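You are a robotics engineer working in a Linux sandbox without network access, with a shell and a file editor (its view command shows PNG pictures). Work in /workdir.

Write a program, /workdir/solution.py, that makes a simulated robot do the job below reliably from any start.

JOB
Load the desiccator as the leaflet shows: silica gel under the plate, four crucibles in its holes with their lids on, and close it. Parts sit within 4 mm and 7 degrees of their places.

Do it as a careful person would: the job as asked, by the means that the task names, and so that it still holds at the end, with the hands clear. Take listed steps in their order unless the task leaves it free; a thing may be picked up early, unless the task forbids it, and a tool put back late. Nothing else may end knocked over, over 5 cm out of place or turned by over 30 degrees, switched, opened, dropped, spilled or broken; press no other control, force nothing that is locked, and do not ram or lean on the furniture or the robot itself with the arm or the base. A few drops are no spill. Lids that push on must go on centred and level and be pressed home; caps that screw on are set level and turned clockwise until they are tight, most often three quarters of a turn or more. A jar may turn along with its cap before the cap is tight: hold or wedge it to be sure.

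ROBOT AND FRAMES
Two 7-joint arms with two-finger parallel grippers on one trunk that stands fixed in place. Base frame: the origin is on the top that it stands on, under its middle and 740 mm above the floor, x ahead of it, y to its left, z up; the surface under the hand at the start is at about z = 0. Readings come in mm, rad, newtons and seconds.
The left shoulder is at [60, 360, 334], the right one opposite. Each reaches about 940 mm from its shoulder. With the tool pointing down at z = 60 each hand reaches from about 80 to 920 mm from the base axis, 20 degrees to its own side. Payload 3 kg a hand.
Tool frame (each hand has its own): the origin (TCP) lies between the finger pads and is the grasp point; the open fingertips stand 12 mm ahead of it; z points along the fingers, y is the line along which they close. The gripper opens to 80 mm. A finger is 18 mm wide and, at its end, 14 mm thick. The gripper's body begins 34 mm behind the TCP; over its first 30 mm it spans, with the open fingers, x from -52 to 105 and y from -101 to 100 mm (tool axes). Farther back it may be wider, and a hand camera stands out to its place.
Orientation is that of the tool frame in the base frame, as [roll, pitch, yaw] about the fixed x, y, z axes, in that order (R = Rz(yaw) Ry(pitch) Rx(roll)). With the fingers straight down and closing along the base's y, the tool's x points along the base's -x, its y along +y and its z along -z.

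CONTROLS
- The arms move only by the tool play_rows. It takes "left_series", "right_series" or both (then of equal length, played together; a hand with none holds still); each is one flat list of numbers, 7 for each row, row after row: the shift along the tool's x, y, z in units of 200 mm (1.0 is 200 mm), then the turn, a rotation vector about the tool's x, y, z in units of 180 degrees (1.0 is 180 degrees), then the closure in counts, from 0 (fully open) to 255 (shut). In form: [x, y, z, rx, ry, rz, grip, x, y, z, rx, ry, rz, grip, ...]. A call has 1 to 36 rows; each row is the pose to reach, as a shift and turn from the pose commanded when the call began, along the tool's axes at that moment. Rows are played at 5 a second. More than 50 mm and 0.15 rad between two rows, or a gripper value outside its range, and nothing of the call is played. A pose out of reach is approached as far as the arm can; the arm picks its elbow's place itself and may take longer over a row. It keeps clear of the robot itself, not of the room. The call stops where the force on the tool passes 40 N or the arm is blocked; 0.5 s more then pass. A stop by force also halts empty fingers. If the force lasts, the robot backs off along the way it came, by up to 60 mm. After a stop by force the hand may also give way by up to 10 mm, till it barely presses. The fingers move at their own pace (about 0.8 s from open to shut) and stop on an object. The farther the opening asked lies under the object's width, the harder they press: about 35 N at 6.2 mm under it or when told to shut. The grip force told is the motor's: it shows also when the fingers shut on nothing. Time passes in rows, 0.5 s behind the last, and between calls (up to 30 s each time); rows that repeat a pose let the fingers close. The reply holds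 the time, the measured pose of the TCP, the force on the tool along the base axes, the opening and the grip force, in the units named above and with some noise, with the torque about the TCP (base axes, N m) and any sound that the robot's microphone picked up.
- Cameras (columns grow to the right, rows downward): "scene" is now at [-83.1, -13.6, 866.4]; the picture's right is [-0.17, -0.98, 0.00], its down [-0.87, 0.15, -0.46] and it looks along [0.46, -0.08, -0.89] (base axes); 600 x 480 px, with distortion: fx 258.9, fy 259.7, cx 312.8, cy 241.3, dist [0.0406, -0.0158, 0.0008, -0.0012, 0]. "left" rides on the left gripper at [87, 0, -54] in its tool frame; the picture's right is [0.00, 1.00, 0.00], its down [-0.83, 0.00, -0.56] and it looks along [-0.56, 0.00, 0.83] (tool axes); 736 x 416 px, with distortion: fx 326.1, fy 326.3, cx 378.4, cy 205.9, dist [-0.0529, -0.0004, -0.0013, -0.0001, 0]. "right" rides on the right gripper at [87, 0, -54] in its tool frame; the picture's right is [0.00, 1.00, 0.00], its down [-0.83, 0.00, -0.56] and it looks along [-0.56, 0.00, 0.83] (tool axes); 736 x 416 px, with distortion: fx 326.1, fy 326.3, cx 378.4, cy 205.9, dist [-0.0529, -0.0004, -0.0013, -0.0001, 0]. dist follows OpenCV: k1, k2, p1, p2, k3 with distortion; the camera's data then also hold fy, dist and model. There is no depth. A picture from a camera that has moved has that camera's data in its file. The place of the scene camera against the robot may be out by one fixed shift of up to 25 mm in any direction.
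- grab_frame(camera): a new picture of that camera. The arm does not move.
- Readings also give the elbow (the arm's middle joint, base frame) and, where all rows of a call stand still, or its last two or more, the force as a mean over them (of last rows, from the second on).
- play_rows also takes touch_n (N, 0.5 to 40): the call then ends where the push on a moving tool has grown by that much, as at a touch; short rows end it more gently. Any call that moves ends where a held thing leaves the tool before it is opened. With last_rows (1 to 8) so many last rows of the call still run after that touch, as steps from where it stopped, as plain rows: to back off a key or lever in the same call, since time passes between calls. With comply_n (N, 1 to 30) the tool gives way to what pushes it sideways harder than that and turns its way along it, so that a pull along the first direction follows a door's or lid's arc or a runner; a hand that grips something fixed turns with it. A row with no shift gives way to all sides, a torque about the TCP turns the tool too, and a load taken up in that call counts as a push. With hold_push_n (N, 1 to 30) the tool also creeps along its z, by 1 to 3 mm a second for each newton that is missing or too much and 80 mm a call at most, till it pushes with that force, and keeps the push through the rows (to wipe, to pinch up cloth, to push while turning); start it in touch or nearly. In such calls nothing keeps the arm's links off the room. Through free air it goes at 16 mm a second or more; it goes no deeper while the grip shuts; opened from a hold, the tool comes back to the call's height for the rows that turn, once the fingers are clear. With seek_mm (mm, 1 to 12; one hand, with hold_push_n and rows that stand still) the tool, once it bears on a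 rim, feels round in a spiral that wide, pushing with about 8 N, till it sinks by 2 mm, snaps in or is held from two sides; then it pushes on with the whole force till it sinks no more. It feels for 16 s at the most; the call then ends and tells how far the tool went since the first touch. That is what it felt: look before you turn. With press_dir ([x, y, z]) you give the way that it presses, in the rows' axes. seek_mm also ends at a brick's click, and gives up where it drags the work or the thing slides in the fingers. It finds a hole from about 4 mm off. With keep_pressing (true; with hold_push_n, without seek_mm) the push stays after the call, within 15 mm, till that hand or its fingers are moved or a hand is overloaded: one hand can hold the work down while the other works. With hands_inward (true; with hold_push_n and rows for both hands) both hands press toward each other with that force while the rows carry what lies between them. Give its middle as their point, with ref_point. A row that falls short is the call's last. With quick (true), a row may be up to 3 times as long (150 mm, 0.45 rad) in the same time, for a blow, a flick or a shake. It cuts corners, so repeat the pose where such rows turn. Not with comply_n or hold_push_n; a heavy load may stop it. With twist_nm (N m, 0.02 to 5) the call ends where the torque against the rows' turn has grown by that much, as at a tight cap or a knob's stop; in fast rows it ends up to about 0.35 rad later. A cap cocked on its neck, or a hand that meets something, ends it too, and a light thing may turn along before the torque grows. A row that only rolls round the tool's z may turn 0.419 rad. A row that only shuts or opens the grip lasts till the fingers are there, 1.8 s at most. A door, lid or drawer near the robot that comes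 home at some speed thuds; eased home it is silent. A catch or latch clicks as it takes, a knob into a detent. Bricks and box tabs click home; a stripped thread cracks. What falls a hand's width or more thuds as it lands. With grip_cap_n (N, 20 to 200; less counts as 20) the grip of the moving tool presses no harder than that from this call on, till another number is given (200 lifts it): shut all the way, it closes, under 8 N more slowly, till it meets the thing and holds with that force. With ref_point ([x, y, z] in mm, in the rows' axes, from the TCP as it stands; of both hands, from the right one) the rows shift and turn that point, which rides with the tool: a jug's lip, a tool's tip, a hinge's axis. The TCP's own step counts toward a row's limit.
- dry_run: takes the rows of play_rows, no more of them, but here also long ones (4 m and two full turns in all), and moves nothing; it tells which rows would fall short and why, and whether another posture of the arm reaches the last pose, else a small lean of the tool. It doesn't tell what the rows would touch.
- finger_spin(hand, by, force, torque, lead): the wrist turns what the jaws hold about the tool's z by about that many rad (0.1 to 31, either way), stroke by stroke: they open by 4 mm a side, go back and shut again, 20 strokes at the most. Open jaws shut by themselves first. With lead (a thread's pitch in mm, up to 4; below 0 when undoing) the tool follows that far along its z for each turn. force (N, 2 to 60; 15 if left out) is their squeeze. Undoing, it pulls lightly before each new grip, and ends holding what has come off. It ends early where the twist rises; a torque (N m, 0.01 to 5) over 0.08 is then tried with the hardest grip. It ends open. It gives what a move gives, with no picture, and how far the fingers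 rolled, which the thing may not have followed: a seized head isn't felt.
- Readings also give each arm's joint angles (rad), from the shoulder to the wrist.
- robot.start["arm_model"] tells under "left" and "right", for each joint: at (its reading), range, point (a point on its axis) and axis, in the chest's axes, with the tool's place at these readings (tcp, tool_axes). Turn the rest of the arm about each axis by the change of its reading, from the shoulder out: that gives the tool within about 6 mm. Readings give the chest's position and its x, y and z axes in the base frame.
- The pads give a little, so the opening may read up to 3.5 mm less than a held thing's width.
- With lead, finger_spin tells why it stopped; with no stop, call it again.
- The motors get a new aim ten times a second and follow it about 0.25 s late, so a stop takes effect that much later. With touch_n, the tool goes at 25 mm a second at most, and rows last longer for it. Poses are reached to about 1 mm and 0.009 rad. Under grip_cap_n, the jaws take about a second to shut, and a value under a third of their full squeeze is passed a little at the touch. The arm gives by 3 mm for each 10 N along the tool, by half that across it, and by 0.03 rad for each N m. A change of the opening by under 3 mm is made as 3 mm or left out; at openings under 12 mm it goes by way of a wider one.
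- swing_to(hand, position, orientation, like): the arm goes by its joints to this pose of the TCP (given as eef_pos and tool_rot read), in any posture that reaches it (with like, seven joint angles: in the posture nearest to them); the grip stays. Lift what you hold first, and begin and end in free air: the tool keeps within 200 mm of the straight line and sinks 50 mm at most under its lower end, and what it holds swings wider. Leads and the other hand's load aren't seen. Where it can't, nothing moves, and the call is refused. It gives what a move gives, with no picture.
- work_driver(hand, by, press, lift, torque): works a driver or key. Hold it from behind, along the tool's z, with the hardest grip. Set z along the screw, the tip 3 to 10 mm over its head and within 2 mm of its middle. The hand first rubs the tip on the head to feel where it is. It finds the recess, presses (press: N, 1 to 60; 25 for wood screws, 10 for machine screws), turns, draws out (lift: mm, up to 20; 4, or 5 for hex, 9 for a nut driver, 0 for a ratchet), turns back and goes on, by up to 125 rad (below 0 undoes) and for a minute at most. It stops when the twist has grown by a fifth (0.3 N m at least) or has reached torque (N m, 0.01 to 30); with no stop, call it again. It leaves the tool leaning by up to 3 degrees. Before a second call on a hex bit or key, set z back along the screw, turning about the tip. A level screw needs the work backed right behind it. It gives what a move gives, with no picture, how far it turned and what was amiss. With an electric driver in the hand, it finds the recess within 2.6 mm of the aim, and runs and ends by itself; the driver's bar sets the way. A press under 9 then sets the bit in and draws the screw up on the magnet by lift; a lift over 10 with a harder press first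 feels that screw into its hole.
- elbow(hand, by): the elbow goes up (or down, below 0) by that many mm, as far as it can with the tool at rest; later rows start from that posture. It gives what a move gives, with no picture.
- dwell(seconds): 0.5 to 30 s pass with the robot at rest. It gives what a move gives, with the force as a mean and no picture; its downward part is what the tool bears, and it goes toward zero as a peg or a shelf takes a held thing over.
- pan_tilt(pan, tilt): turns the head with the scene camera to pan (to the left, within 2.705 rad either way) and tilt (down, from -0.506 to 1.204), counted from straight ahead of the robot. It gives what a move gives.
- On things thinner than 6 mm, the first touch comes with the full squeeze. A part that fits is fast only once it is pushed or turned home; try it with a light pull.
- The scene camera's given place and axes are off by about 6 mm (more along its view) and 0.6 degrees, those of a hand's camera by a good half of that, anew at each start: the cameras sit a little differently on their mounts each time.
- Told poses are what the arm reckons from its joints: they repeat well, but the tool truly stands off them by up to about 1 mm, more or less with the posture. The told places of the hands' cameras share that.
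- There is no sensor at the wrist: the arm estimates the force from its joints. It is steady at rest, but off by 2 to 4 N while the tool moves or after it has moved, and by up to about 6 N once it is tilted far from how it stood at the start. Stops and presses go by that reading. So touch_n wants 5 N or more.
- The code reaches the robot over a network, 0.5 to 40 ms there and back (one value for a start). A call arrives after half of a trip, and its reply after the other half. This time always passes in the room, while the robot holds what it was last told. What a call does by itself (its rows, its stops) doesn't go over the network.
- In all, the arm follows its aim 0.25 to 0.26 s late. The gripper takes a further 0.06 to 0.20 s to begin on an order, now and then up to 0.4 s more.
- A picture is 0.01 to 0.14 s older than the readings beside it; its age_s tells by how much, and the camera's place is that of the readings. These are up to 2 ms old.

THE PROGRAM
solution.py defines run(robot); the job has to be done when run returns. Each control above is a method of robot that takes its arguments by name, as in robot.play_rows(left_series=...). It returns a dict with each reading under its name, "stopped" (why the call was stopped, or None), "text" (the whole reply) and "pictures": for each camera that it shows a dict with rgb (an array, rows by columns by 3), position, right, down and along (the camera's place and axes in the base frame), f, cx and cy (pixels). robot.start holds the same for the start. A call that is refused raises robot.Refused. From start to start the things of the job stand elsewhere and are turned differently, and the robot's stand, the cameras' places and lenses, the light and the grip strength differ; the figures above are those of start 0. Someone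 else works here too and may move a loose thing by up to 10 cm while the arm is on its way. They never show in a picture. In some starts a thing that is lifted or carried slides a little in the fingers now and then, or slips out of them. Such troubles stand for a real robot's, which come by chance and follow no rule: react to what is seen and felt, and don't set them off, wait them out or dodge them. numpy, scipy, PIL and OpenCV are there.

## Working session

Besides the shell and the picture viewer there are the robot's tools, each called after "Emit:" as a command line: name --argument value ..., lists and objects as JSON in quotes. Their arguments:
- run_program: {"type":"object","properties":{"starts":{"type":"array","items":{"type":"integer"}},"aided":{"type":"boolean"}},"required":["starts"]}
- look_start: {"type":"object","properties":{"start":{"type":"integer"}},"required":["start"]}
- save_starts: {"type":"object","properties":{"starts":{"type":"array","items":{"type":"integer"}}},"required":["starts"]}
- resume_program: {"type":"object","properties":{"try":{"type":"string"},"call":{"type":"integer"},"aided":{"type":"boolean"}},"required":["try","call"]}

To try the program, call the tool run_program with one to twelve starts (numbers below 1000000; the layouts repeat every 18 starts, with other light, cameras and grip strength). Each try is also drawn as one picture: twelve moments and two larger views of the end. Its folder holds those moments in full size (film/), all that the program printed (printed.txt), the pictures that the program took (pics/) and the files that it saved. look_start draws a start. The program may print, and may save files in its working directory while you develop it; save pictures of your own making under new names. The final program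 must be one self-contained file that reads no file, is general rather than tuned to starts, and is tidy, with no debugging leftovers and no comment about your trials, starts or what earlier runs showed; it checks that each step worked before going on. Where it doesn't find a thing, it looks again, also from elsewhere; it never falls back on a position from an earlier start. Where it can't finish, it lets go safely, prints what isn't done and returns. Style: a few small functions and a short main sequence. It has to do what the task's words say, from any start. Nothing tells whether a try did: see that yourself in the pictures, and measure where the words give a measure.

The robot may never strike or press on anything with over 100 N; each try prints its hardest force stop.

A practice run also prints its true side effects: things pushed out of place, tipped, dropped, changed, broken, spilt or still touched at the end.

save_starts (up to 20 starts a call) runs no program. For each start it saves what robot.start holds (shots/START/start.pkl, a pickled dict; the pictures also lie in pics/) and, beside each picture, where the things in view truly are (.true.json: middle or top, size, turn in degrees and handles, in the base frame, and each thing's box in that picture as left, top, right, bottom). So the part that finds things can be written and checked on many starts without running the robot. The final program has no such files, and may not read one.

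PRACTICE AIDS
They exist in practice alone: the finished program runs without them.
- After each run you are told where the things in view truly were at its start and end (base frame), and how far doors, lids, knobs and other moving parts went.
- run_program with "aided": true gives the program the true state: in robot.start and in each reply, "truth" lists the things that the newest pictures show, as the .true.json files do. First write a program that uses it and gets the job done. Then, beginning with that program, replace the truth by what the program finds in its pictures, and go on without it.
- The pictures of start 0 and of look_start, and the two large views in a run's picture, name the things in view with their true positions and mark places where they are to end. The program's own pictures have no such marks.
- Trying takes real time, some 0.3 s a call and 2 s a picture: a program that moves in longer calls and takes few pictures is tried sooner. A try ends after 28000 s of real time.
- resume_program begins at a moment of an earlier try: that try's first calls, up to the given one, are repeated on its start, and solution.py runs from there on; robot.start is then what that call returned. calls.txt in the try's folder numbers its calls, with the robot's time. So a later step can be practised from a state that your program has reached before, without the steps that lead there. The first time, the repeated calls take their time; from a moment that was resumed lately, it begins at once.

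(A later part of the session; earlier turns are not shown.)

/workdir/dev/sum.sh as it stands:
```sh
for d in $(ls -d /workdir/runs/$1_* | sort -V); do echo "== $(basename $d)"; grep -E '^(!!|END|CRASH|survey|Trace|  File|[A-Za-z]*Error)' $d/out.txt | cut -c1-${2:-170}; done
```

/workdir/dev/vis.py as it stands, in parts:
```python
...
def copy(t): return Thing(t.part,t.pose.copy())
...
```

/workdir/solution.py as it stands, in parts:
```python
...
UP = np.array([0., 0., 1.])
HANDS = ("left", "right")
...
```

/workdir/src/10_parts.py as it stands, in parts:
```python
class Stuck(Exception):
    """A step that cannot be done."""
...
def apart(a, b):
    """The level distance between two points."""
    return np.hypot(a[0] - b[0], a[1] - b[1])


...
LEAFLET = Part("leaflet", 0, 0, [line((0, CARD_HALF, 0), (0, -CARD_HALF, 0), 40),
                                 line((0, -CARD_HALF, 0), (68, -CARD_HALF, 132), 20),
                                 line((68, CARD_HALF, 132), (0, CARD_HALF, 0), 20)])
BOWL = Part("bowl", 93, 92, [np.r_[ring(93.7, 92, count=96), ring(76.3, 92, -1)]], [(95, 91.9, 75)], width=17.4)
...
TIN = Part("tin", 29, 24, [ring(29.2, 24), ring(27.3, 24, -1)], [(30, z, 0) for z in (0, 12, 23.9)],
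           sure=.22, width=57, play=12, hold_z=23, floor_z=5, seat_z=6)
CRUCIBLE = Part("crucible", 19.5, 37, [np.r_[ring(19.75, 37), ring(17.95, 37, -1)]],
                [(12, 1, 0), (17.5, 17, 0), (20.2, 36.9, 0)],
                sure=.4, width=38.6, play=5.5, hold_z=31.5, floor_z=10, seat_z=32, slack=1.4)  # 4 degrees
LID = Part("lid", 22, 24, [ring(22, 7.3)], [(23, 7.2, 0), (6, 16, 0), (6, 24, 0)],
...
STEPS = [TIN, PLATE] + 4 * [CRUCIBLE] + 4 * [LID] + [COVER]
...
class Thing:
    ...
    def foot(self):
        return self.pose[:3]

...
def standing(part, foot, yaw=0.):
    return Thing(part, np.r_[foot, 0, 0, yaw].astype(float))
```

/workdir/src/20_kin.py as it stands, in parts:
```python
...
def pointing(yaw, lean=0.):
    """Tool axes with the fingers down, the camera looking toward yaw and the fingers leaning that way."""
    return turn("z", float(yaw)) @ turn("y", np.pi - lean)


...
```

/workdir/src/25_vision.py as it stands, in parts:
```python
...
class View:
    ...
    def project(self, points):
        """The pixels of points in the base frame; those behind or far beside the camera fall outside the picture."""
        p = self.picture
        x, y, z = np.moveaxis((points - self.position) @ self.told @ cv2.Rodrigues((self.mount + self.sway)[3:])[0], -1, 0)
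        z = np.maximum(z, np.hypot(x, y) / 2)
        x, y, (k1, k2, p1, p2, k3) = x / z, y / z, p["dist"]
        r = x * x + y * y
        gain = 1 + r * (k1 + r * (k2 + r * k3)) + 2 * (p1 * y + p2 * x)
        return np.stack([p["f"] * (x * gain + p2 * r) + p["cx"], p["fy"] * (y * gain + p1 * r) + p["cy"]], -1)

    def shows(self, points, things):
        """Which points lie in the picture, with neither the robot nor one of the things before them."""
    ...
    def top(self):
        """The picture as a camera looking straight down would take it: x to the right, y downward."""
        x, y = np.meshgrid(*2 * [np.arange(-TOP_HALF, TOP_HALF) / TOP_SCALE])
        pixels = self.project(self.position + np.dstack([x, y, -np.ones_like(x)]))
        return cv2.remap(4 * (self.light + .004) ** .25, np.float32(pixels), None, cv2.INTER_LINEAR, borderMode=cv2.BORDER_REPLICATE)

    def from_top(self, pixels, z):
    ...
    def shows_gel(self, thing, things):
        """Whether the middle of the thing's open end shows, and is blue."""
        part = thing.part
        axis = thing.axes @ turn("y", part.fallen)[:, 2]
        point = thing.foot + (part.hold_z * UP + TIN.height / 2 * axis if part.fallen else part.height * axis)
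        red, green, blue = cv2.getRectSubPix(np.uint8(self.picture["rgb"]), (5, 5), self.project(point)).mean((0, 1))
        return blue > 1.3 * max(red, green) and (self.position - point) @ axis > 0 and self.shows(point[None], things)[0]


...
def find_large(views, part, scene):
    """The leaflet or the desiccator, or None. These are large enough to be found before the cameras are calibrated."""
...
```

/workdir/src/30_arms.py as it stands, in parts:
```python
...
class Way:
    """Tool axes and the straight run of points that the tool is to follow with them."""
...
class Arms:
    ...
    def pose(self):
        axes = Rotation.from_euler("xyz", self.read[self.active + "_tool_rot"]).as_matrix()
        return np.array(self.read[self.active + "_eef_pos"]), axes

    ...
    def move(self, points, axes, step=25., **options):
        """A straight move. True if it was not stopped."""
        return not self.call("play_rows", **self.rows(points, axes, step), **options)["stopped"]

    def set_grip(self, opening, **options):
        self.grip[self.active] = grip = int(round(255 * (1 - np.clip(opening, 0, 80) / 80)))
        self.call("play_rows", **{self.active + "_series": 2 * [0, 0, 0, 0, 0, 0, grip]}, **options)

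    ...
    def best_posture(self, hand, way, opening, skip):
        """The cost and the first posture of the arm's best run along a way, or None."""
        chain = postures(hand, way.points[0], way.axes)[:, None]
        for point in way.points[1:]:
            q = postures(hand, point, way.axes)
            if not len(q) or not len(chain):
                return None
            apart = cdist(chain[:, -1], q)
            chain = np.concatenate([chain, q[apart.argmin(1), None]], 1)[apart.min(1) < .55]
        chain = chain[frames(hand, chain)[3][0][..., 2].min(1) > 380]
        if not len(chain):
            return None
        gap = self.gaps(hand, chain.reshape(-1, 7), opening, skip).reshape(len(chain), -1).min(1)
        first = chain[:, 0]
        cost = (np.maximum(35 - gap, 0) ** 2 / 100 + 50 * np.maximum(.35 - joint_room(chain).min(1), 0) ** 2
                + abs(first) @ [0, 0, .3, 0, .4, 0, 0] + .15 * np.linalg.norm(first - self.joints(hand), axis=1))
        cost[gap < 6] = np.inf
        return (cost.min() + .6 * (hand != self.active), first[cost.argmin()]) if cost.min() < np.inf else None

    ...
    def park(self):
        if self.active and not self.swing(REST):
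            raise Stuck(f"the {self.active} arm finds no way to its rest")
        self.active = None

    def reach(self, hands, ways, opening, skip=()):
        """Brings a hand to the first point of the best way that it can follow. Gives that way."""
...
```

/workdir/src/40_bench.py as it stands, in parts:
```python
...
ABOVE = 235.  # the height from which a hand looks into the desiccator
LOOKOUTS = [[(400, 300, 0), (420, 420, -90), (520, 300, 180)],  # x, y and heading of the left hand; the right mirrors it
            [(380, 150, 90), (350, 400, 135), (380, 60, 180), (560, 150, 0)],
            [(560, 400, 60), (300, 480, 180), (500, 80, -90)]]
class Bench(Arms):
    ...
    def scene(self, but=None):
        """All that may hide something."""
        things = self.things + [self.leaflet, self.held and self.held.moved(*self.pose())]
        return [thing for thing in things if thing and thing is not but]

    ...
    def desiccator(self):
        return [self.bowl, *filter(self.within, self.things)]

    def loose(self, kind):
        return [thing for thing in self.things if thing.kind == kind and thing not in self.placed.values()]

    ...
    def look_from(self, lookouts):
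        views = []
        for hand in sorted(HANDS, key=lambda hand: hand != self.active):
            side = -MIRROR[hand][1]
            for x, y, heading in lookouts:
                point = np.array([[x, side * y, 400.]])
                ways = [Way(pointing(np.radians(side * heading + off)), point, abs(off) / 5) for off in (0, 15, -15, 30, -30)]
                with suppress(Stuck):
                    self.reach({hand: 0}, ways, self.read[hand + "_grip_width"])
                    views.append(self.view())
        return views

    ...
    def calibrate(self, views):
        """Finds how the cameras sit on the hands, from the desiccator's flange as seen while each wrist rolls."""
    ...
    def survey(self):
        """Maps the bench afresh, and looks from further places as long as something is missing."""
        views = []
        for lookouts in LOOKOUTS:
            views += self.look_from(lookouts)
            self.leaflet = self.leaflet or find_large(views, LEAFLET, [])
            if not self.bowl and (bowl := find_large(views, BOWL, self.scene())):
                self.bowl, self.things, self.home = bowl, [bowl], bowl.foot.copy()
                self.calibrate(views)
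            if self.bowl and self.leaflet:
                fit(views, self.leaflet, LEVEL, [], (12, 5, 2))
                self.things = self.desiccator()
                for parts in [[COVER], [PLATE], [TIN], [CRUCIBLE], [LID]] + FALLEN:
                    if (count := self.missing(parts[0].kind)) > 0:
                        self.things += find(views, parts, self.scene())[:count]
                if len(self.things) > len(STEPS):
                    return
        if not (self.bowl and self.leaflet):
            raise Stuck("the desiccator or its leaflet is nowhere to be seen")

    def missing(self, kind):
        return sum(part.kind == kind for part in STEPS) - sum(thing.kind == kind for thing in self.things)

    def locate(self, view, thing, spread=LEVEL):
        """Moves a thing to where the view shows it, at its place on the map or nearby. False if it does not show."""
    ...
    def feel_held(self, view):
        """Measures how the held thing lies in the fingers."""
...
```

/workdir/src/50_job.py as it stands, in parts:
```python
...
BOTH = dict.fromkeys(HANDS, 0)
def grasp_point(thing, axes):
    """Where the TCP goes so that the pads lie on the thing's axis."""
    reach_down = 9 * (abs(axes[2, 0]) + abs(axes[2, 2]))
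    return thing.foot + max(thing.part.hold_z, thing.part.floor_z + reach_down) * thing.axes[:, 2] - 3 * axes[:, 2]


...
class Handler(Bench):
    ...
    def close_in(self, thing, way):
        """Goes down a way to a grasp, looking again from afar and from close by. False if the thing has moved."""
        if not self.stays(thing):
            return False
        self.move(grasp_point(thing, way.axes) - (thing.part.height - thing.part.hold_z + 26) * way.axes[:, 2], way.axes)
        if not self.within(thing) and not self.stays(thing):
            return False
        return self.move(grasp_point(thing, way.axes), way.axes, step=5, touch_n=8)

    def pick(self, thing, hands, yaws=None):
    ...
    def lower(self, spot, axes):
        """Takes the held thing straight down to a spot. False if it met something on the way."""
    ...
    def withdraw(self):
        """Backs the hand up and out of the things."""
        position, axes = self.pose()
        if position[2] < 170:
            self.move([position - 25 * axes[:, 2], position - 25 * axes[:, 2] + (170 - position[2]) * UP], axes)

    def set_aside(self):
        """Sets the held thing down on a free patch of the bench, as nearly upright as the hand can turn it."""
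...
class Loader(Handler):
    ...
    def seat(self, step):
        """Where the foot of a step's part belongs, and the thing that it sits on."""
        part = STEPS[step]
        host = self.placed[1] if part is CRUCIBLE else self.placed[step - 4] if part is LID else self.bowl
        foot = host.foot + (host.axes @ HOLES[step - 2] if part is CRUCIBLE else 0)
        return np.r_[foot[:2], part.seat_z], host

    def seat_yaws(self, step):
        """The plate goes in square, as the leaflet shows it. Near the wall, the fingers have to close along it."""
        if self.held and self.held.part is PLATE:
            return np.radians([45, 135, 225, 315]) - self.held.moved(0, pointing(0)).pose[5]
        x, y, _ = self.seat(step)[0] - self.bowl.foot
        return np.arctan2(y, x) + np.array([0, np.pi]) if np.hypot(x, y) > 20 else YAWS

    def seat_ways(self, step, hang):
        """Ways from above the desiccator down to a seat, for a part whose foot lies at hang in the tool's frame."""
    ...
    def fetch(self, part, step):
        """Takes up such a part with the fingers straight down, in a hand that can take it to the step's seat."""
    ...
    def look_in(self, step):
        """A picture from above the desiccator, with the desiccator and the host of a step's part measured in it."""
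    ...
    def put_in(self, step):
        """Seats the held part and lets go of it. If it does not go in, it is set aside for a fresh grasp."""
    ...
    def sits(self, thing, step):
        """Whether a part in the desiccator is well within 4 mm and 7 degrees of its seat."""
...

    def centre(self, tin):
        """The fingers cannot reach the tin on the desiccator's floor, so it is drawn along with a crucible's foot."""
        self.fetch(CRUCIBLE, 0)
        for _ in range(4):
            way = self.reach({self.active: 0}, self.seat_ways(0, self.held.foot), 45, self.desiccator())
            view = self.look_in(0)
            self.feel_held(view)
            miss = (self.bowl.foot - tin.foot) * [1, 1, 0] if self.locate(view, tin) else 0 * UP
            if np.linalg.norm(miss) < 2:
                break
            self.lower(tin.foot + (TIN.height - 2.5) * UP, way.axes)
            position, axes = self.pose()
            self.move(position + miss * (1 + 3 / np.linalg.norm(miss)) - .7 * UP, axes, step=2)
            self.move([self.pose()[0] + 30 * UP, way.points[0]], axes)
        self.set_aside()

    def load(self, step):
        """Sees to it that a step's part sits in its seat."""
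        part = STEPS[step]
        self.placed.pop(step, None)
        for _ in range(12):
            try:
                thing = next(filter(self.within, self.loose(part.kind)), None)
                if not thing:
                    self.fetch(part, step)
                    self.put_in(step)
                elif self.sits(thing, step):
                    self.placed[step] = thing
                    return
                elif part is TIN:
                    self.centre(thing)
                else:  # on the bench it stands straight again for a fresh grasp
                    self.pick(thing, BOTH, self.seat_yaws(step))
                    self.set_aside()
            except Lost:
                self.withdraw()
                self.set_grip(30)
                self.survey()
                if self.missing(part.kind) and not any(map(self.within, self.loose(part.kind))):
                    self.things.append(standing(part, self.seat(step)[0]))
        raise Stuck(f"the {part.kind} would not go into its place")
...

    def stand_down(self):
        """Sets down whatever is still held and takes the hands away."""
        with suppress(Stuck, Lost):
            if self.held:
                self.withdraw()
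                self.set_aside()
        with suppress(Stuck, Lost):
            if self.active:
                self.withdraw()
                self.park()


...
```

```bash
cd /workdir && python - <<'E'
def edit(p, pairs):
    s=open(p).read()
    for a,b in pairs:
        assert s.count(a)==1,(p,a,s.count(a))
        s=s.replace(a,b)
    open(p,'w').write(s)

edit('src/10_parts.py',[
('''           sure=.22, width=57, play=12, hold_z=23, floor_z=5, seat_z=6)''','''           sure=.22, width=57, play=12, hold_z=23, floor_z=5, seat_z=6, slack=2.5)'''),
('''seat_z=32, slack=1.4)  # 4 degrees''','''seat_z=32, slack=1.4)  # a lean of 4 degrees'''),
])
s=open('src/10_parts.py').read(); open('src/10_parts.py','w').write(s.rstrip('\n')+'\n\n\n')
s=open('src/20_kin.py').read(); open('src/20_kin.py','w').write(s.strip('\n')+'\n\n\n')
edit('src/25_vision.py',[
('''        p = self.picture
        x, y, z = np.moveaxis((points - self.position) @ self.told @ cv2.Rodrigues((self.mount + self.sway)[3:])[0], -1, 0)
''','''        p, axes = self.picture, self.told @ cv2.Rodrigues((self.mount + self.sway)[3:])[0]
        x, y, z = np.moveaxis((points - self.position) @ axes, -1, 0)
'''),
('''        pixels = self.project(self.position + np.dstack([x, y, -np.ones_like(x)]))
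        return cv2.remap(4 * (self.light + .004) ** .25, np.float32(pixels), None, cv2.INTER_LINEAR, borderMode=cv2.BORDER_REPLICATE)
''','''        pixels = np.float32(self.project(self.position + np.dstack([x, y, -np.ones_like(x)])))
        image = 4 * (self.light + .004) ** .25
        return cv2.remap(image, pixels, None, cv2.INTER_LINEAR, borderMode=cv2.BORDER_REPLICATE)
'''),
('''        return blue > 1.3 * max(red, green) and (self.position - point) @ axis > 0 and self.shows(point[None], things)[0]
''','''        faces_camera = (self.position - point) @ axis > 0
        return blue > 1.3 * max(red, green) and faces_camera and self.shows(point[None], things)[0]
'''),
])
s=open('src/25_vision.py').read(); open('src/25_vision.py','w').write(s.strip('\n')+'\n\n\n')
edit('src/30_arms.py',[
('''            apart = cdist(chain[:, -1], q)
            chain = np.concatenate([chain, q[apart.argmin(1), None]], 1)[apart.min(1) < .55]
''','''            jumps = cdist(chain[:, -1], q)
            chain = np.concatenate([chain, q[jumps.argmin(1), None]], 1)[jumps.min(1) < .55]
'''),
])
s=open('src/30_arms.py').read(); open('src/30_arms.py','w').write(s.strip('\n')+'\n\n\n')
edit('src/40_bench.py',[
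('''LOOKOUTS = [[(400, 300, 0), (420, 420, -90), (520, 300, 180)],  # x, y and heading of the left hand; the right mirrors it
''','''LOOKOUTS = [[(400, 300, 0), (420, 420, -90), (520, 300, 180)],  # x, y, heading of the left hand; the right mirrors it
'''),
('''                point = np.array([[x, side * y, 400.]])
                ways = [Way(pointing(np.radians(side * heading + off)), point, abs(off) / 5) for off in (0, 15, -15, 30, -30)]
''','''                ways = [Way(pointing(np.radians(side * heading + off)), np.array([[x, side * y, 400.]]), abs(off) / 5)
                        for off in (0, 15, -15, 30, -30)]
'''),
('''        views = []
        for lookouts in LOOKOUTS:
            views += self.look_from(lookouts)
            self.leaflet = self.leaflet or find_large(views, LEAFLET, [])
            if not self.bowl and (bowl := find_large(views, BOWL, self.scene())):
                self.bowl, self.things, self.home = bowl, [bowl], bowl.foot.copy()
                self.calibrate(views)
            if self.bowl and self.leaflet:
''','''        views, bowl_seen = [], False
        for lookouts in LOOKOUTS:
            views += self.look_from(lookouts)
            self.leaflet = self.leaflet or find_large(views, LEAFLET, [])
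            if self.bowl:
                bowl_seen = bowl_seen or any(self.locate(view, self.bowl) for view in views)
            elif bowl := find_large(views, BOWL, self.scene()):
                self.bowl, self.things, self.home, bowl_seen = bowl, [bowl], bowl.foot.copy(), True
                self.calibrate(views)
            if bowl_seen and self.leaflet:
'''),
('''        if not (self.bowl and self.leaflet):
''','''        if not (bowl_seen and self.leaflet):
'''),
])
s=open('src/40_bench.py').read(); open('src/40_bench.py','w').write(s.strip('\n')+'\n\n\n')
s=open('src/50_job.py').read(); open('src/50_job.py','w').write(s.strip('\n')+'\n')
s=open('src/50_job.py').read()
old_centre=s[s.index('    def centre(self, tin):'):s.index('    def stand_down(self):')]
edit('src/50_job.py',[
('''        self.move(grasp_point(thing, way.axes) - (thing.part.height - thing.part.hold_z + 26) * way.axes[:, 2], way.axes)
''','''        short = thing.part.height - thing.part.hold_z + 26
        self.move(grasp_point(thing, way.axes) - short * way.axes[:, 2], way.axes)
'''),
(old_centre,'''    def centre(self, tin):
        """The fingers cannot reach the tin on the desiccator's floor, so it is drawn along with a crucible's foot."""
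        self.fetch(CRUCIBLE, 0)
        lag, heading = .5, 0 * UP  # by how much the tin stays behind the hand, and which way it was drawn last
        for _ in range(5):
            way = self.reach({self.active: 0}, self.seat_ways(0, self.held.foot), 45, self.desiccator())
            view = self.look_in(0)
            self.feel_held(view)
            miss = (self.bowl.foot - tin.foot) * [1, 1, 0] if self.locate(view, tin) else 0 * UP
            if np.linalg.norm(miss) < 1.5:
                break
            lag, heading = np.clip(lag + miss @ heading, 0, 5), miss / np.linalg.norm(miss)
            self.lower(tin.foot + (TIN.height - 2.5) * UP, way.axes)
            position, axes = self.pose()
            self.move(position + miss + lag * heading - .7 * UP, axes, step=2)
            self.move([self.pose()[0] + 30 * UP, way.points[0]], axes)
        self.set_aside()

    def search(self, step):
        """Frees the hand and maps the bench afresh. A part that stays missing may have fallen into its seat."""
        self.withdraw()
        if self.held:
            self.set_aside()
        self.set_grip(30)
        self.survey()
        part = STEPS[step]
        if self.missing(part.kind) and not any(map(self.within, self.loose(part.kind))):
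            self.things.append(standing(part, self.seat(step)[0]))

    def advance(self, step):
        """Does what a step needs next. True once its part is seen to sit in its seat."""
        part = STEPS[step]
        thing = next(filter(self.within, self.loose(part.kind)), None)
        if not thing:
            self.fetch(part, step)
            self.put_in(step)
        elif self.sits(thing, step):
            self.placed[step] = thing
        elif part is TIN:
            self.centre(thing)
        else:  # on the bench it stands straight again for a fresh grasp
            self.pick(thing, BOTH, self.seat_yaws(step))
            self.set_aside()
        return step in self.placed

    def load(self, step):
        """Sees to it that a step's part sits in its seat."""
        self.placed.pop(step, None)
        lost = False
        for _ in range(12):
            try:
                if lost:
                    self.search(step)
                lost = False
                if self.advance(step):
                    return
            except Lost:
                lost = True
        raise Stuck(f"the {STEPS[step].kind} would not go into its place")

    def get_ready(self):
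        """Lifts both hands above everything before the arms swing to their rests."""
        for hand in HANDS:
            self.active, self.grip[hand] = hand, 160
            position, axes = self.pose()
            self.move([*position[:2], 450], axes, step=40)
        for hand in HANDS:
            self.active = hand
            self.park()

'''),
])
E
bash dev/build.sh; cat src/*.py | awk 'length>120' ; python -m pyflakes solution.py 2>&1 | head; python -m pycodestyle --max-line-length=120 <(cat src/*.py) 2>&1 | head
```

```text
 1167 total
python3.13: No module named pyflakes
python3.13: No module named pycodestyle
```

```bash
cd /workdir && grep -B4 -A4 'left the tool' runs/016_start33/out.txt | cut -c1-200; awk '$2>395 && $2<415' runs/016_start33/calls.txt; echo; awk '$2>150 && $2<158' runs/018_start0/calls.txt;  awk '$2>122 && $2<130' runs/026_start16/calls.txt
```

```text
 lid [359.  79.] l l0 w10.9>10.9  t374
   off 1.5 [ 0.9 -1.2 -0. ]
     -> dz 0.3 [1.0, 0.8, 0.3] 0
 lid [ 167. -427.] r l-56 w10.7>10.7  t404
   STOP swing_to stopped (right hand): the held thing left the tool; the commanded pose is now the measured [342.7  27.4 252.6] 410.6
   LOST lid over 0.0 [362.5  80.9 125.3] [(array([ 238., -144.,   66.]), 12), (array([ 281., -190.,   67.]), 15), (array([ 333., -143.,   63.]), 0), (array([238., 607.,   0.]), 138)]
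   TIPPED {'name': 'crucible lid', 'centre': [236.0, 618.0, 12.0], 'size': [44.0, 44.0, 24.0], 'yaw': -146.0, 'tilt': 138, 'foot_top_z': [-18.0, 41.0]}
survey bo(286,-141) li(236,618) co(391,-375)
STUCK tipped
342 395.7 s swing_to
343 395.7 s dry_run
344 396.8 s play_rows
345 396.9 s grab_frame
346 398.2 s play_rows
347 398.2 s grab_frame
348 400.0 s play_rows
349 400.0 s grab_frame
350 401.7 s play_rows
351 403.6 s play_rows
352 403.6 s grab_frame
353 406.3 s swing_to
354 408.3 s swing_to
355 410.6 s swing_to
356 412.1 s swing_to
357 412.1 s dry_run
358 412.1 s grab_frame
359 414.8 s swing_to

94 151.1 s play_rows
95 151.1 s grab_frame
96 153.0 s play_rows
97 154.8 s play_rows
98 156.2 s play_rows
99 157.5 s play_rows
87 123.3 s play_rows
88 123.3 s grab_frame
89 125.3 s play_rows
90 126.4 s play_rows
91 127.9 s play_rows
92 129.0 s play_rows
```

Emit:
run_program --starts '[112,113,114,115,116,117,218,219,220,221,222,223]' --aided true

```text
start 112: the program ran to its end; ended at 447 s after 325 calls; force stops 0; side effects: none; picture: runs/029_start112/film.png
truly, at the start (base frame, mm): glass desiccator middle [350.0, -130.0, 46.0], turned 90.0 degrees; silica gel tin middle [510.0, -137.0, 12.0], turned -31.0 degrees; porcelain plate middle [460.0, 85.0, 24.0], turned 110.0 degrees; crucible middle [361.0, 233.0, 19.0], turned -39.0 degrees; crucible lid middle [173.0, -216.0, 12.0], turned -91.0 degrees; crucible middle [185.0, 29.0, 19.0], turned 40.0 degrees; crucible lid middle [232.0, -337.0, 12.0], turned -156.0 degrees; crucible middle [194.0, -81.0, 19.0], turned 78.0 degrees; crucible middle [636.0, 210.0, 19.0], turned -154.0 degrees; crucible lid middle [389.0, -551.0, 12.0], turned 137.0 degrees; desiccator lid middle [421.0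, -378.0, 38.0], turned 100.0 degrees; leaflet middle [692.0, -165.0, 133.0], turned -83.0 degrees
truly, at the end (base frame, mm): glass desiccator middle [350.0, -130.0, 46.0], turned 90.0 degrees; porcelain plate middle [350.0, -132.0, 66.0], turned 0.0 degrees; crucible lid middle [383.0, -100.0, 75.0], turned -123.0 degrees; crucible lid middle [382.0, -166.0, 75.0], turned 126.0 degrees; crucible middle [316.0, -165.0, 51.0], turned 110.0 degrees; crucible lid middle [316.0, -166.0, 75.0], turned 111.0 degrees; crucible middle [382.0, -165.0, 50.0], turned 172.0 degrees; crucible lid middle [316.0, -99.0, 75.0], turned 49.0 degrees; desiccator lid middle [350.0, -130.0, 130.0], turned -140.0 degrees
The desiccator is loaded and closed.

start 113: the program ran to its end; ended at 432 s after 322 calls; force stops 0; side effects: none; picture: runs/029_start113/film.png
truly, at the start (base frame, mm): glass desiccator middle [349.0, -54.0, 46.0], turned 83.0 degrees; silica gel tin middle [177.0, 140.0, 12.0], turned 71.0 degrees; porcelain plate middle [407.0, 196.0, 24.0], turned 85.0 degrees; crucible middle [206.0, 232.0, 19.0], turned -29.0 degrees; crucible lid middle [521.0, 47.0, 12.0], turned -5.0 degrees; crucible middle [283.0, 132.0, 19.0], turned -6.0 degrees; crucible lid middle [136.0, 6.0, 12.0], turned -77.0 degrees; crucible middle [627.0, 264.0, 19.0], turned 28.0 degrees; crucible lid middle [419.0, -397.0, 12.0], turned -174.0 degrees; crucible middle [219.0, 306.0, 19.0], turned -19.0 degrees; crucible lid middle [126.0, -190.0, 12.0], turned -108.0 degrees; desiccator lid middle [455.0, -265.0, 38.0], turned 90.0 degrees; leaflet middle [690.0, -95.0, 133.0], turned -91.0 degrees
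truly, at the end (base frame, mm): glass desiccator middle [349.0, -54.0, 46.0], turned 84.0 degrees; porcelain plate middle [349.0, -55.0, 66.0], turned 1.0 degrees; crucible lid middle [381.0, -22.0, 75.0], turned -125.0 degrees; crucible lid middle [316.0, -22.0, 75.0], turned -165.0 degrees; crucible lid middle [317.0, -89.0, 75.0], turned 159.0 degrees; crucible middle [315.0, -22.0, 51.0], turned 131.0 degrees; crucible lid middle [383.0, -87.0, 75.0], turned 103.0 degrees; desiccator lid middle [349.0, -54.0, 130.0], turned 89.0 degrees
The desiccator is loaded and closed.

start 114: the program ran to its end; ended at 545 s after 396 calls; force stops 0; side effects: none; picture: runs/029_start114/film.png
truly, at the start (base frame, mm): glass desiccator middle [350.0, -130.0, 46.0], turned 90.0 degrees; silica gel tin middle [514.0, -108.0, 12.0], turned -30.0 degrees; porcelain plate middle [432.0, 133.0, 24.0], turned 81.0 degrees; crucible middle [215.0, -81.0, 19.0], turned 39.0 degrees; crucible middle [649.0, 167.0, 19.0], turned -171.0 degrees; crucible middle [377.0, 327.0, 19.0], turned 155.0 degrees; crucible lid middle [293.0, -290.0, 12.0], turned 158.0 degrees; crucible middle [209.0, 157.0, 19.0], turned -88.0 degrees; crucible lid middle [217.0, -275.0, 12.0], turned -142.0 degrees; desiccator lid middle [436.0, -451.0, 38.0], turned -178.0 degrees; leaflet middle [683.0, -142.0, 133.0], turned -91.0 degrees
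truly, at the end (base frame, mm): glass desiccator middle [351.0, -131.0, 46.0], turned 90.0 degrees; porcelain plate middle [351.0, -133.0, 66.0], turned -1.0 degrees; crucible lid middle [317.0, -166.0, 75.0], turned -54.0 degrees; crucible lid middle [319.0, -99.0, 75.0], turned -151.0 degrees; crucible lid middle [384.0, -100.0, 75.0], turned -71.0 degrees; crucible middle [385.0, -100.0, 51.0], turned -31.0 degrees; crucible lid middle [384.0, -167.0, 75.0], turned 171.0 degrees; desiccator lid middle [351.0, -131.0, 130.0], turned -133.0 degrees
The desiccator is loaded and closed.

start 115: the program ran to its end; ended at 409 s after 298 calls; force stops 0; side effects: none; picture: runs/029_start115/film.png
truly, at the start (base frame, mm): glass desiccator middle [414.0, -58.0, 46.0], turned 178.0 degrees; silica gel tin middle [525.0, 215.0, 12.0], turned 62.0 degrees; porcelain plate middle [327.0, 187.0, 24.0], turned 89.0 degrees; crucible middle [166.0, 167.0, 19.0], turned 84.0 degrees; crucible lid middle [205.0, 5.0, 12.0], turned -134.0 degrees; crucible middle [331.0, 441.0, 19.0], turned -135.0 degrees; crucible lid middle [488.0, -424.0, 12.0], turned -83.0 degrees; crucible middle [186.0, 234.0, 19.0], turned -136.0 degrees; crucible lid middle [211.0, -213.0, 12.0], turned -157.0 degrees; crucible middle [435.0, 384.0, 19.0], turned -79.0 degrees; crucible lid middle [276.0, -331.0, 12.0], turned -149.0 degrees; desiccator lid middle [426.0, -263.0, 38.0], turned 90.0 degrees; leaflet middle [704.0, -33.0, 133.0], turned -96.0 degrees; bottle cap middle [925.0, -492.0, 197.0], turned -102.0 degrees
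truly, at the end (base frame, mm): glass desiccator middle [414.0, -58.0, 46.0], turned 178.0 degrees; porcelain plate middle [412.0, -59.0, 66.0], turned 0.0 degrees; crucible lid middle [445.0, -26.0, 75.0], turned -41.0 degrees; crucible middle [378.0, -92.0, 51.0], turned -91.0 degrees; crucible lid middle [379.0, -27.0, 75.0], turned 159.0 degrees; crucible lid middle [444.0, -91.0, 75.0], turned -145.0 degrees; crucible middle [379.0, -26.0, 50.0], turned -98.0 degrees; crucible lid middle [379.0, -91.0, 75.0], turned -105.0 degrees; desiccator lid middle [414.0, -58.0, 130.0], turned 90.0 degrees
The desiccator is loaded and closed.

start 116: the program ran to its end; ended at 563 s after 417 calls; force stops 0; side effects: none; picture: runs/029_start116/film.png
truly, at the start (base frame, mm): glass desiccator middle [251.0, -141.0, 46.0], turned -88.0 degrees; silica gel tin middle [182.0, 46.0, 12.0], turned -49.0 degrees; porcelain plate middle [449.0, 113.0, 24.0], turned 178.0 degrees; crucible middle [398.0, -16.0, 19.0], turned 137.0 degrees; crucible lid middle [521.0, -129.0, 12.0], turned -2.0 degrees; crucible middle [611.0, 198.0, 19.0], turned -92.0 degrees; crucible lid middle [423.0, -145.0, 12.0], turned 131.0 degrees; crucible middle [223.0, 174.0, 19.0], turned 64.0 degrees; crucible lid middle [269.0, -374.0, 12.0], turned -91.0 degrees; crucible middle [313.0, 256.0, 19.0], turned 126.0 degrees; crucible lid middle [175.0, -294.0, 12.0], turned 39.0 degrees; desiccator lid middle [441.0, -363.0, 38.0], turned 93.0 degrees; leaflet middle [684.0, -88.0, 133.0], turned -93.0 degrees
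truly, at the end (base frame, mm): glass desiccator middle [260.0, -106.0, 46.0], turned -90.0 degrees; porcelain plate middle [259.0, -107.0, 66.0], turned 88.0 degrees; crucible lid middle [291.0, -141.0, 75.0], turned 100.0 degrees; crucible middle [293.0, -74.0, 51.0], turned 161.0 degrees; crucible lid middle [292.0, -75.0, 75.0], turned 144.0 degrees; crucible lid middle [227.0, -72.0, 75.0], turned -105.0 degrees; crucible lid middle [224.0, -139.0, 75.0], turned -145.0 degrees; desiccator lid middle [260.0, -105.0, 130.0], turned 78.0 degrees
The desiccator is loaded and closed.

start 117: the program ran to its end; ended at 501 s after 370 calls; force stops 0; side effects: none; picture: runs/029_start117/film.png
truly, at the start (base frame, mm): glass desiccator middle [410.0, -64.0, 46.0], turned -178.0 degrees; silica gel tin middle [92.0, -98.0, 12.0], turned -2.0 degrees; porcelain plate middle [435.0, 136.0, 24.0], turned 85.0 degrees; crucible middle [115.0, 27.0, 19.0], turned -165.0 degrees; crucible lid middle [206.0, -116.0, 12.0], turned -39.0 degrees; crucible middle [448.0, 281.0, 19.0], turned 83.0 degrees; crucible lid middle [258.0, -416.0, 12.0], turned -120.0 degrees; crucible middle [330.0, 289.0, 19.0], turned -154.0 degrees; crucible lid middle [393.0, -505.0, 12.0], turned 92.0 degrees; crucible middle [119.0, 118.0, 19.0], turned -112.0 degrees; crucible lid middle [82.0, -182.0, 12.0], turned -170.0 degrees; desiccator lid middle [409.0, -352.0, 38.0], turned 82.0 degrees; leaflet middle [674.0, -25.0, 133.0], turned -89.0 degrees
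truly, at the end (base frame, mm): glass desiccator middle [410.0, -64.0, 46.0], turned -178.0 degrees; porcelain plate middle [412.0, -64.0, 66.0], turned 0.0 degrees; crucible lid middle [446.0, -96.0, 75.0], turned -52.0 degrees; crucible lid middle [380.0, -97.0, 75.0], turned -118.0 degrees; crucible middle [445.0, -30.0, 50.0], turned -97.0 degrees; crucible lid middle [379.0, -32.0, 75.0], turned -42.0 degrees; crucible lid middle [445.0, -30.0, 75.0], turned 114.0 degrees; desiccator lid middle [410.0, -64.0, 130.0], turned -172.0 degrees
The desiccator is loaded and closed.

start 218: the program ran to its end; ended at 410 s after 312 calls; force stops 0; side effects: none; picture: runs/029_start218/film.png
truly, at the start (base frame, mm): glass desiccator middle [496.0, -159.0, 46.0], turned -68.0 degrees; silica gel tin middle [484.0, 73.0, 12.0], turned -78.0 degrees; porcelain plate middle [258.0, 101.0, 24.0], turned -169.0 degrees; crucible middle [213.0, -77.0, 19.0], turned 138.0 degrees; crucible lid middle [674.0, -96.0, 12.0], turned 159.0 degrees; crucible middle [123.0, 130.0, 19.0], turned 94.0 degrees; crucible lid middle [803.0, 171.0, 12.0], turned -53.0 degrees; crucible middle [126.0, -206.0, 19.0], turned 123.0 degrees; crucible lid middle [777.0, -197.0, 12.0], turned -26.0 degrees; crucible middle [96.0, -107.0, 19.0], turned -120.0 degrees; crucible lid middle [811.0, -44.0, 12.0], turned 173.0 degrees; desiccator lid middle [653.0, 81.0, 38.0], turned 180.0 degrees; leaflet middle [412.0, 353.0, 133.0], turned -3.0 degrees
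truly, at the end (base frame, mm): glass desiccator middle [494.0, -160.0, 46.0], turned -65.0 degrees; porcelain plate middle [492.0, -159.0, 66.0], turned 89.0 degrees; crucible middle [460.0, -125.0, 51.0], turned -70.0 degrees; crucible lid middle [524.0, -193.0, 75.0], turned -127.0 degrees; crucible lid middle [526.0, -127.0, 75.0], turned -67.0 degrees; crucible lid middle [460.0, -125.0, 75.0], turned 120.0 degrees; crucible middle [458.0, -192.0, 51.0], turned 130.0 degrees; crucible lid middle [459.0, -192.0, 75.0], turned -128.0 degrees; desiccator lid middle [494.0, -160.0, 130.0], turned 179.0 degrees
The desiccator is loaded and closed.

start 219: the program ran to its end; ended at 560 s after 417 calls; force stops 0; side effects: none; picture: runs/029_start219/film.png
truly, at the start (base frame, mm): glass desiccator middle [309.0, -156.0, 46.0], turned 91.0 degrees; silica gel tin middle [219.0, 127.0, 12.0], turned -174.0 degrees; porcelain plate middle [355.0, 56.0, 24.0], turned -167.0 degrees; crucible middle [296.0, 198.0, 19.0], turned -84.0 degrees; crucible lid middle [340.0, -557.0, 12.0], turned 119.0 degrees; crucible middle [465.0, 272.0, 19.0], turned -160.0 degrees; crucible lid middle [216.0, -335.0, 12.0], turned 54.0 degrees; crucible middle [336.0, 281.0, 19.0], turned -144.0 degrees; crucible lid middle [88.0, -196.0, 12.0], turned -59.0 degrees; crucible middle [78.0, 60.0, 19.0], turned 132.0 degrees; desiccator lid middle [405.0, -365.0, 38.0], turned 90.0 degrees; leaflet middle [628.0, -182.0, 133.0], turned -93.0 degrees; bottle cap middle [875.0, -592.0, 197.0], turned -102.0 degrees
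truly, at the end (base frame, mm): glass desiccator middle [309.0, -156.0, 46.0], turned 91.0 degrees; porcelain plate middle [309.0, -157.0, 66.0], turned 90.0 degrees; crucible lid middle [343.0, -125.0, 75.0], turned -138.0 degrees; crucible middle [342.0, -191.0, 51.0], turned 155.0 degrees; crucible lid middle [276.0, -124.0, 75.0], turned 159.0 degrees; crucible lid middle [342.0, -190.0, 75.0], turned -151.0 degrees; crucible middle [276.0, -190.0, 51.0], turned -16.0 degrees; crucible lid middle [277.0, -191.0, 75.0], turned 19.0 degrees; desiccator lid middle [310.0, -156.0, 130.0], turned 15.0 degrees
The desiccator is loaded and closed.

start 220: the program ran to its end; ended at 452 s after 333 calls; force stops 0; side effects: none; picture: runs/029_start220/film.png
truly, at the start (base frame, mm): glass desiccator middle [350.0, -130.0, 46.0], turned 90.0 degrees; silica gel tin middle [510.0, -137.0, 12.0], turned -31.0 degrees; porcelain plate middle [460.0, 85.0, 24.0], turned 110.0 degrees; crucible middle [361.0, 233.0, 19.0], turned -39.0 degrees; crucible lid middle [173.0, -216.0, 12.0], turned -91.0 degrees; crucible middle [185.0, 29.0, 19.0], turned 40.0 degrees; crucible lid middle [232.0, -337.0, 12.0], turned -156.0 degrees; crucible middle [194.0, -81.0, 19.0], turned 78.0 degrees; crucible middle [636.0, 210.0, 19.0], turned -154.0 degrees; crucible lid middle [389.0, -551.0, 12.0], turned 137.0 degrees; desiccator lid middle [421.0, -378.0, 38.0], turned 100.0 degrees; leaflet middle [692.0, -165.0, 133.0], turned -83.0 degrees
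truly, at the end (base frame, mm): glass desiccator middle [350.0, -130.0, 46.0], turned 90.0 degrees; porcelain plate middle [351.0, -131.0, 66.0], turned 0.0 degrees; crucible lid middle [384.0, -163.0, 75.0], turned 149.0 degrees; crucible middle [383.0, -97.0, 50.0], turned 98.0 degrees; crucible lid middle [383.0, -97.0, 75.0], turned -141.0 degrees; crucible lid middle [318.0, -163.0, 75.0], turned 80.0 degrees; crucible lid middle [318.0, -98.0, 75.0], turned 51.0 degrees; desiccator lid middle [350.0, -129.0, 130.0], turned -139.0 degrees
The desiccator is loaded and closed.

start 221: the program ran to its end; ended at 441 s after 321 calls; force stops 0; side effects: none; picture: runs/029_start221/film.png
truly, at the start (base frame, mm): glass desiccator middle [349.0, -54.0, 46.0], turned 83.0 degrees; silica gel tin middle [177.0, 140.0, 12.0], turned 71.0 degrees; porcelain plate middle [407.0, 196.0, 24.0], turned 85.0 degrees; crucible middle [206.0, 232.0, 19.0], turned -29.0 degrees; crucible lid middle [521.0, 47.0, 12.0], turned -5.0 degrees; crucible middle [283.0, 132.0, 19.0], turned -6.0 degrees; crucible lid middle [136.0, 6.0, 12.0], turned -77.0 degrees; crucible middle [627.0, 264.0, 19.0], turned 28.0 degrees; crucible lid middle [419.0, -397.0, 12.0], turned -174.0 degrees; crucible middle [219.0, 306.0, 19.0], turned -19.0 degrees; crucible lid middle [126.0, -190.0, 12.0], turned -108.0 degrees; desiccator lid middle [455.0, -265.0, 38.0], turned 90.0 degrees; leaflet middle [690.0, -95.0, 133.0], turned -91.0 degrees
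truly, at the end (base frame, mm): glass desiccator middle [349.0, -54.0, 46.0], turned 84.0 degrees; porcelain plate middle [348.0, -56.0, 66.0], turned 1.0 degrees; crucible lid middle [380.0, -22.0, 75.0], turned -124.0 degrees; crucible middle [314.0, -23.0, 51.0], turned 161.0 degrees; crucible lid middle [314.0, -22.0, 75.0], turned -164.0 degrees; crucible lid middle [316.0, -89.0, 75.0], turned 156.0 degrees; crucible lid middle [381.0, -87.0, 75.0], turned 101.0 degrees; desiccator lid middle [348.0, -54.0, 130.0], turned 89.0 degrees
The desiccator is loaded and closed.

start 222: the program ran to its end; ended at 487 s after 358 calls; force stops 0; side effects: none; picture: runs/029_start222/film.png
truly, at the start (base frame, mm): glass desiccator middle [350.0, -130.0, 46.0], turned 90.0 degrees; silica gel tin middle [514.0, -108.0, 12.0], turned -30.0 degrees; porcelain plate middle [432.0, 133.0, 24.0], turned 81.0 degrees; crucible middle [215.0, -81.0, 19.0], turned 39.0 degrees; crucible middle [649.0, 167.0, 19.0], turned -171.0 degrees; crucible lid middle [247.0, -524.0, 12.0], turned -32.0 degrees; crucible middle [377.0, 327.0, 19.0], turned 155.0 degrees; crucible lid middle [293.0, -290.0, 12.0], turned 158.0 degrees; crucible middle [209.0, 157.0, 19.0], turned -88.0 degrees; crucible lid middle [217.0, -275.0, 12.0], turned -142.0 degrees; desiccator lid middle [436.0, -451.0, 38.0], turned -178.0 degrees; leaflet middle [683.0, -142.0, 133.0], turned -91.0 degrees
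truly, at the end (base frame, mm): glass desiccator middle [350.0, -130.0, 46.0], turned 90.0 degrees; porcelain plate middle [350.0, -130.0, 66.0], turned 0.0 degrees; crucible lid middle [317.0, -163.0, 75.0], turned -59.0 degrees; crucible lid middle [317.0, -97.0, 75.0], turned -152.0 degrees; crucible lid middle [382.0, -96.0, 75.0], turned -81.0 degrees; crucible middle [383.0, -97.0, 50.0], turned -23.0 degrees; crucible lid middle [383.0, -163.0, 75.0], turned 173.0 degrees; desiccator lid middle [350.0, -130.0, 130.0], turned -74.0 degrees
The desiccator is loaded and closed.

start 223: the program ran to its end; ended at 396 s after 300 calls; force stops 0; side effects: none; picture: runs/029_start223/film.png
truly, at the start (base frame, mm): glass desiccator middle [414.0, -58.0, 46.0], turned 178.0 degrees; silica gel tin middle [525.0, 215.0, 12.0], turned 62.0 degrees; porcelain plate middle [327.0, 187.0, 24.0], turned 89.0 degrees; crucible middle [166.0, 167.0, 19.0], turned 84.0 degrees; crucible lid middle [205.0, 5.0, 12.0], turned -134.0 degrees; crucible middle [331.0, 441.0, 19.0], turned -135.0 degrees; crucible lid middle [488.0, -425.0, 12.0], turned -83.0 degrees; crucible middle [186.0, 234.0, 19.0], turned -137.0 degrees; crucible lid middle [210.0, -213.0, 12.0], turned -157.0 degrees; crucible middle [436.0, 384.0, 19.0], turned -79.0 degrees; crucible lid middle [276.0, -332.0, 12.0], turned -149.0 degrees; desiccator lid middle [426.0, -263.0, 38.0], turned 90.0 degrees; leaflet middle [704.0, -33.0, 133.0], turned -96.0 degrees
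truly, at the end (base frame, mm): glass desiccator middle [414.0, -58.0, 46.0], turned 178.0 degrees; porcelain plate middle [416.0, -60.0, 66.0], turned 0.0 degrees; crucible middle [449.0, -93.0, 50.0], turned 113.0 degrees; crucible lid middle [448.0, -26.0, 75.0], turned -46.0 degrees; crucible lid middle [383.0, -27.0, 75.0], turned 156.0 degrees; crucible lid middle [449.0, -92.0, 75.0], turned -142.0 degrees; crucible lid middle [383.0, -92.0, 75.0], turned -101.0 degrees; desiccator lid middle [415.0, -59.0, 130.0], turned 90.0 degrees
The desiccator is loaded and closed.
```

```bash
cd /workdir; bash dev/sum.sh 029 200 | grep -v '^survey t.* 12 pic 11' | sed 's/ real .*//'
```

```text
== 029_start112
END placed 11 t447
== 029_start113
END placed 11 t432
== 029_start114
!! no sits 2 crucible [1.7 1.6 0. ] tilt 0 true [2.3 1.6] 1 pic 40
END placed 11 t545
== 029_start115
END placed 11 t409
== 029_start116
!! Lost a part slipped out of the fingers load/fetch/pick:plate/call [447.2 112.3 107.2] t115 pic 17 call 80
survey t145 12 pic 23 call 107  []
!! slid [ 262.8 -105.5    0. ] [ 259.6 -105.3    0. ] (array([-0.4,  0.7,  0. ]), 0)
!! made room lid [ 173.8 -294.     0. ]
!! close_in cover [ 496.9 -379.5    0. ] None pic 78
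!! close_in cover [ 512.9 -384.5    0. ] None pic 79
END placed 11 t563
== 029_start117
!! close_in plate [380.7 152.1   0. ] None pic 17
!! close_in plate [356.2 159.9   0. ] None pic 18
END placed 11 t501
== 029_start218
END placed 11 t410
== 029_start219
!! no sits 0 tin [1.9 4.6 0. ] tilt 0 true [2. 5.] 0 pic 16
!! centred [ 0.5 -0.1  6. ]
!! close_in lid [  29.3 -206.1    0. ] None pic 51
!! Refused it found no way there; nothing moved load/fetch/pick:lid/reach/call [584.1 351.1 513.3] t444 pic 62 call 326
END placed 11 t560
== 029_start220
!! close_in crucible [411.1 209.4   0. ] None pic 29
!! close_in crucible [430.7 202.7   0. ] None pic 30
END placed 11 t452
== 029_start221
END placed 11 t441
== 029_start222
!! close_in cover [ 401.5 -514.5    0. ] None pic 67
END placed 11 t487
== 029_start223
END placed 11 t396
```

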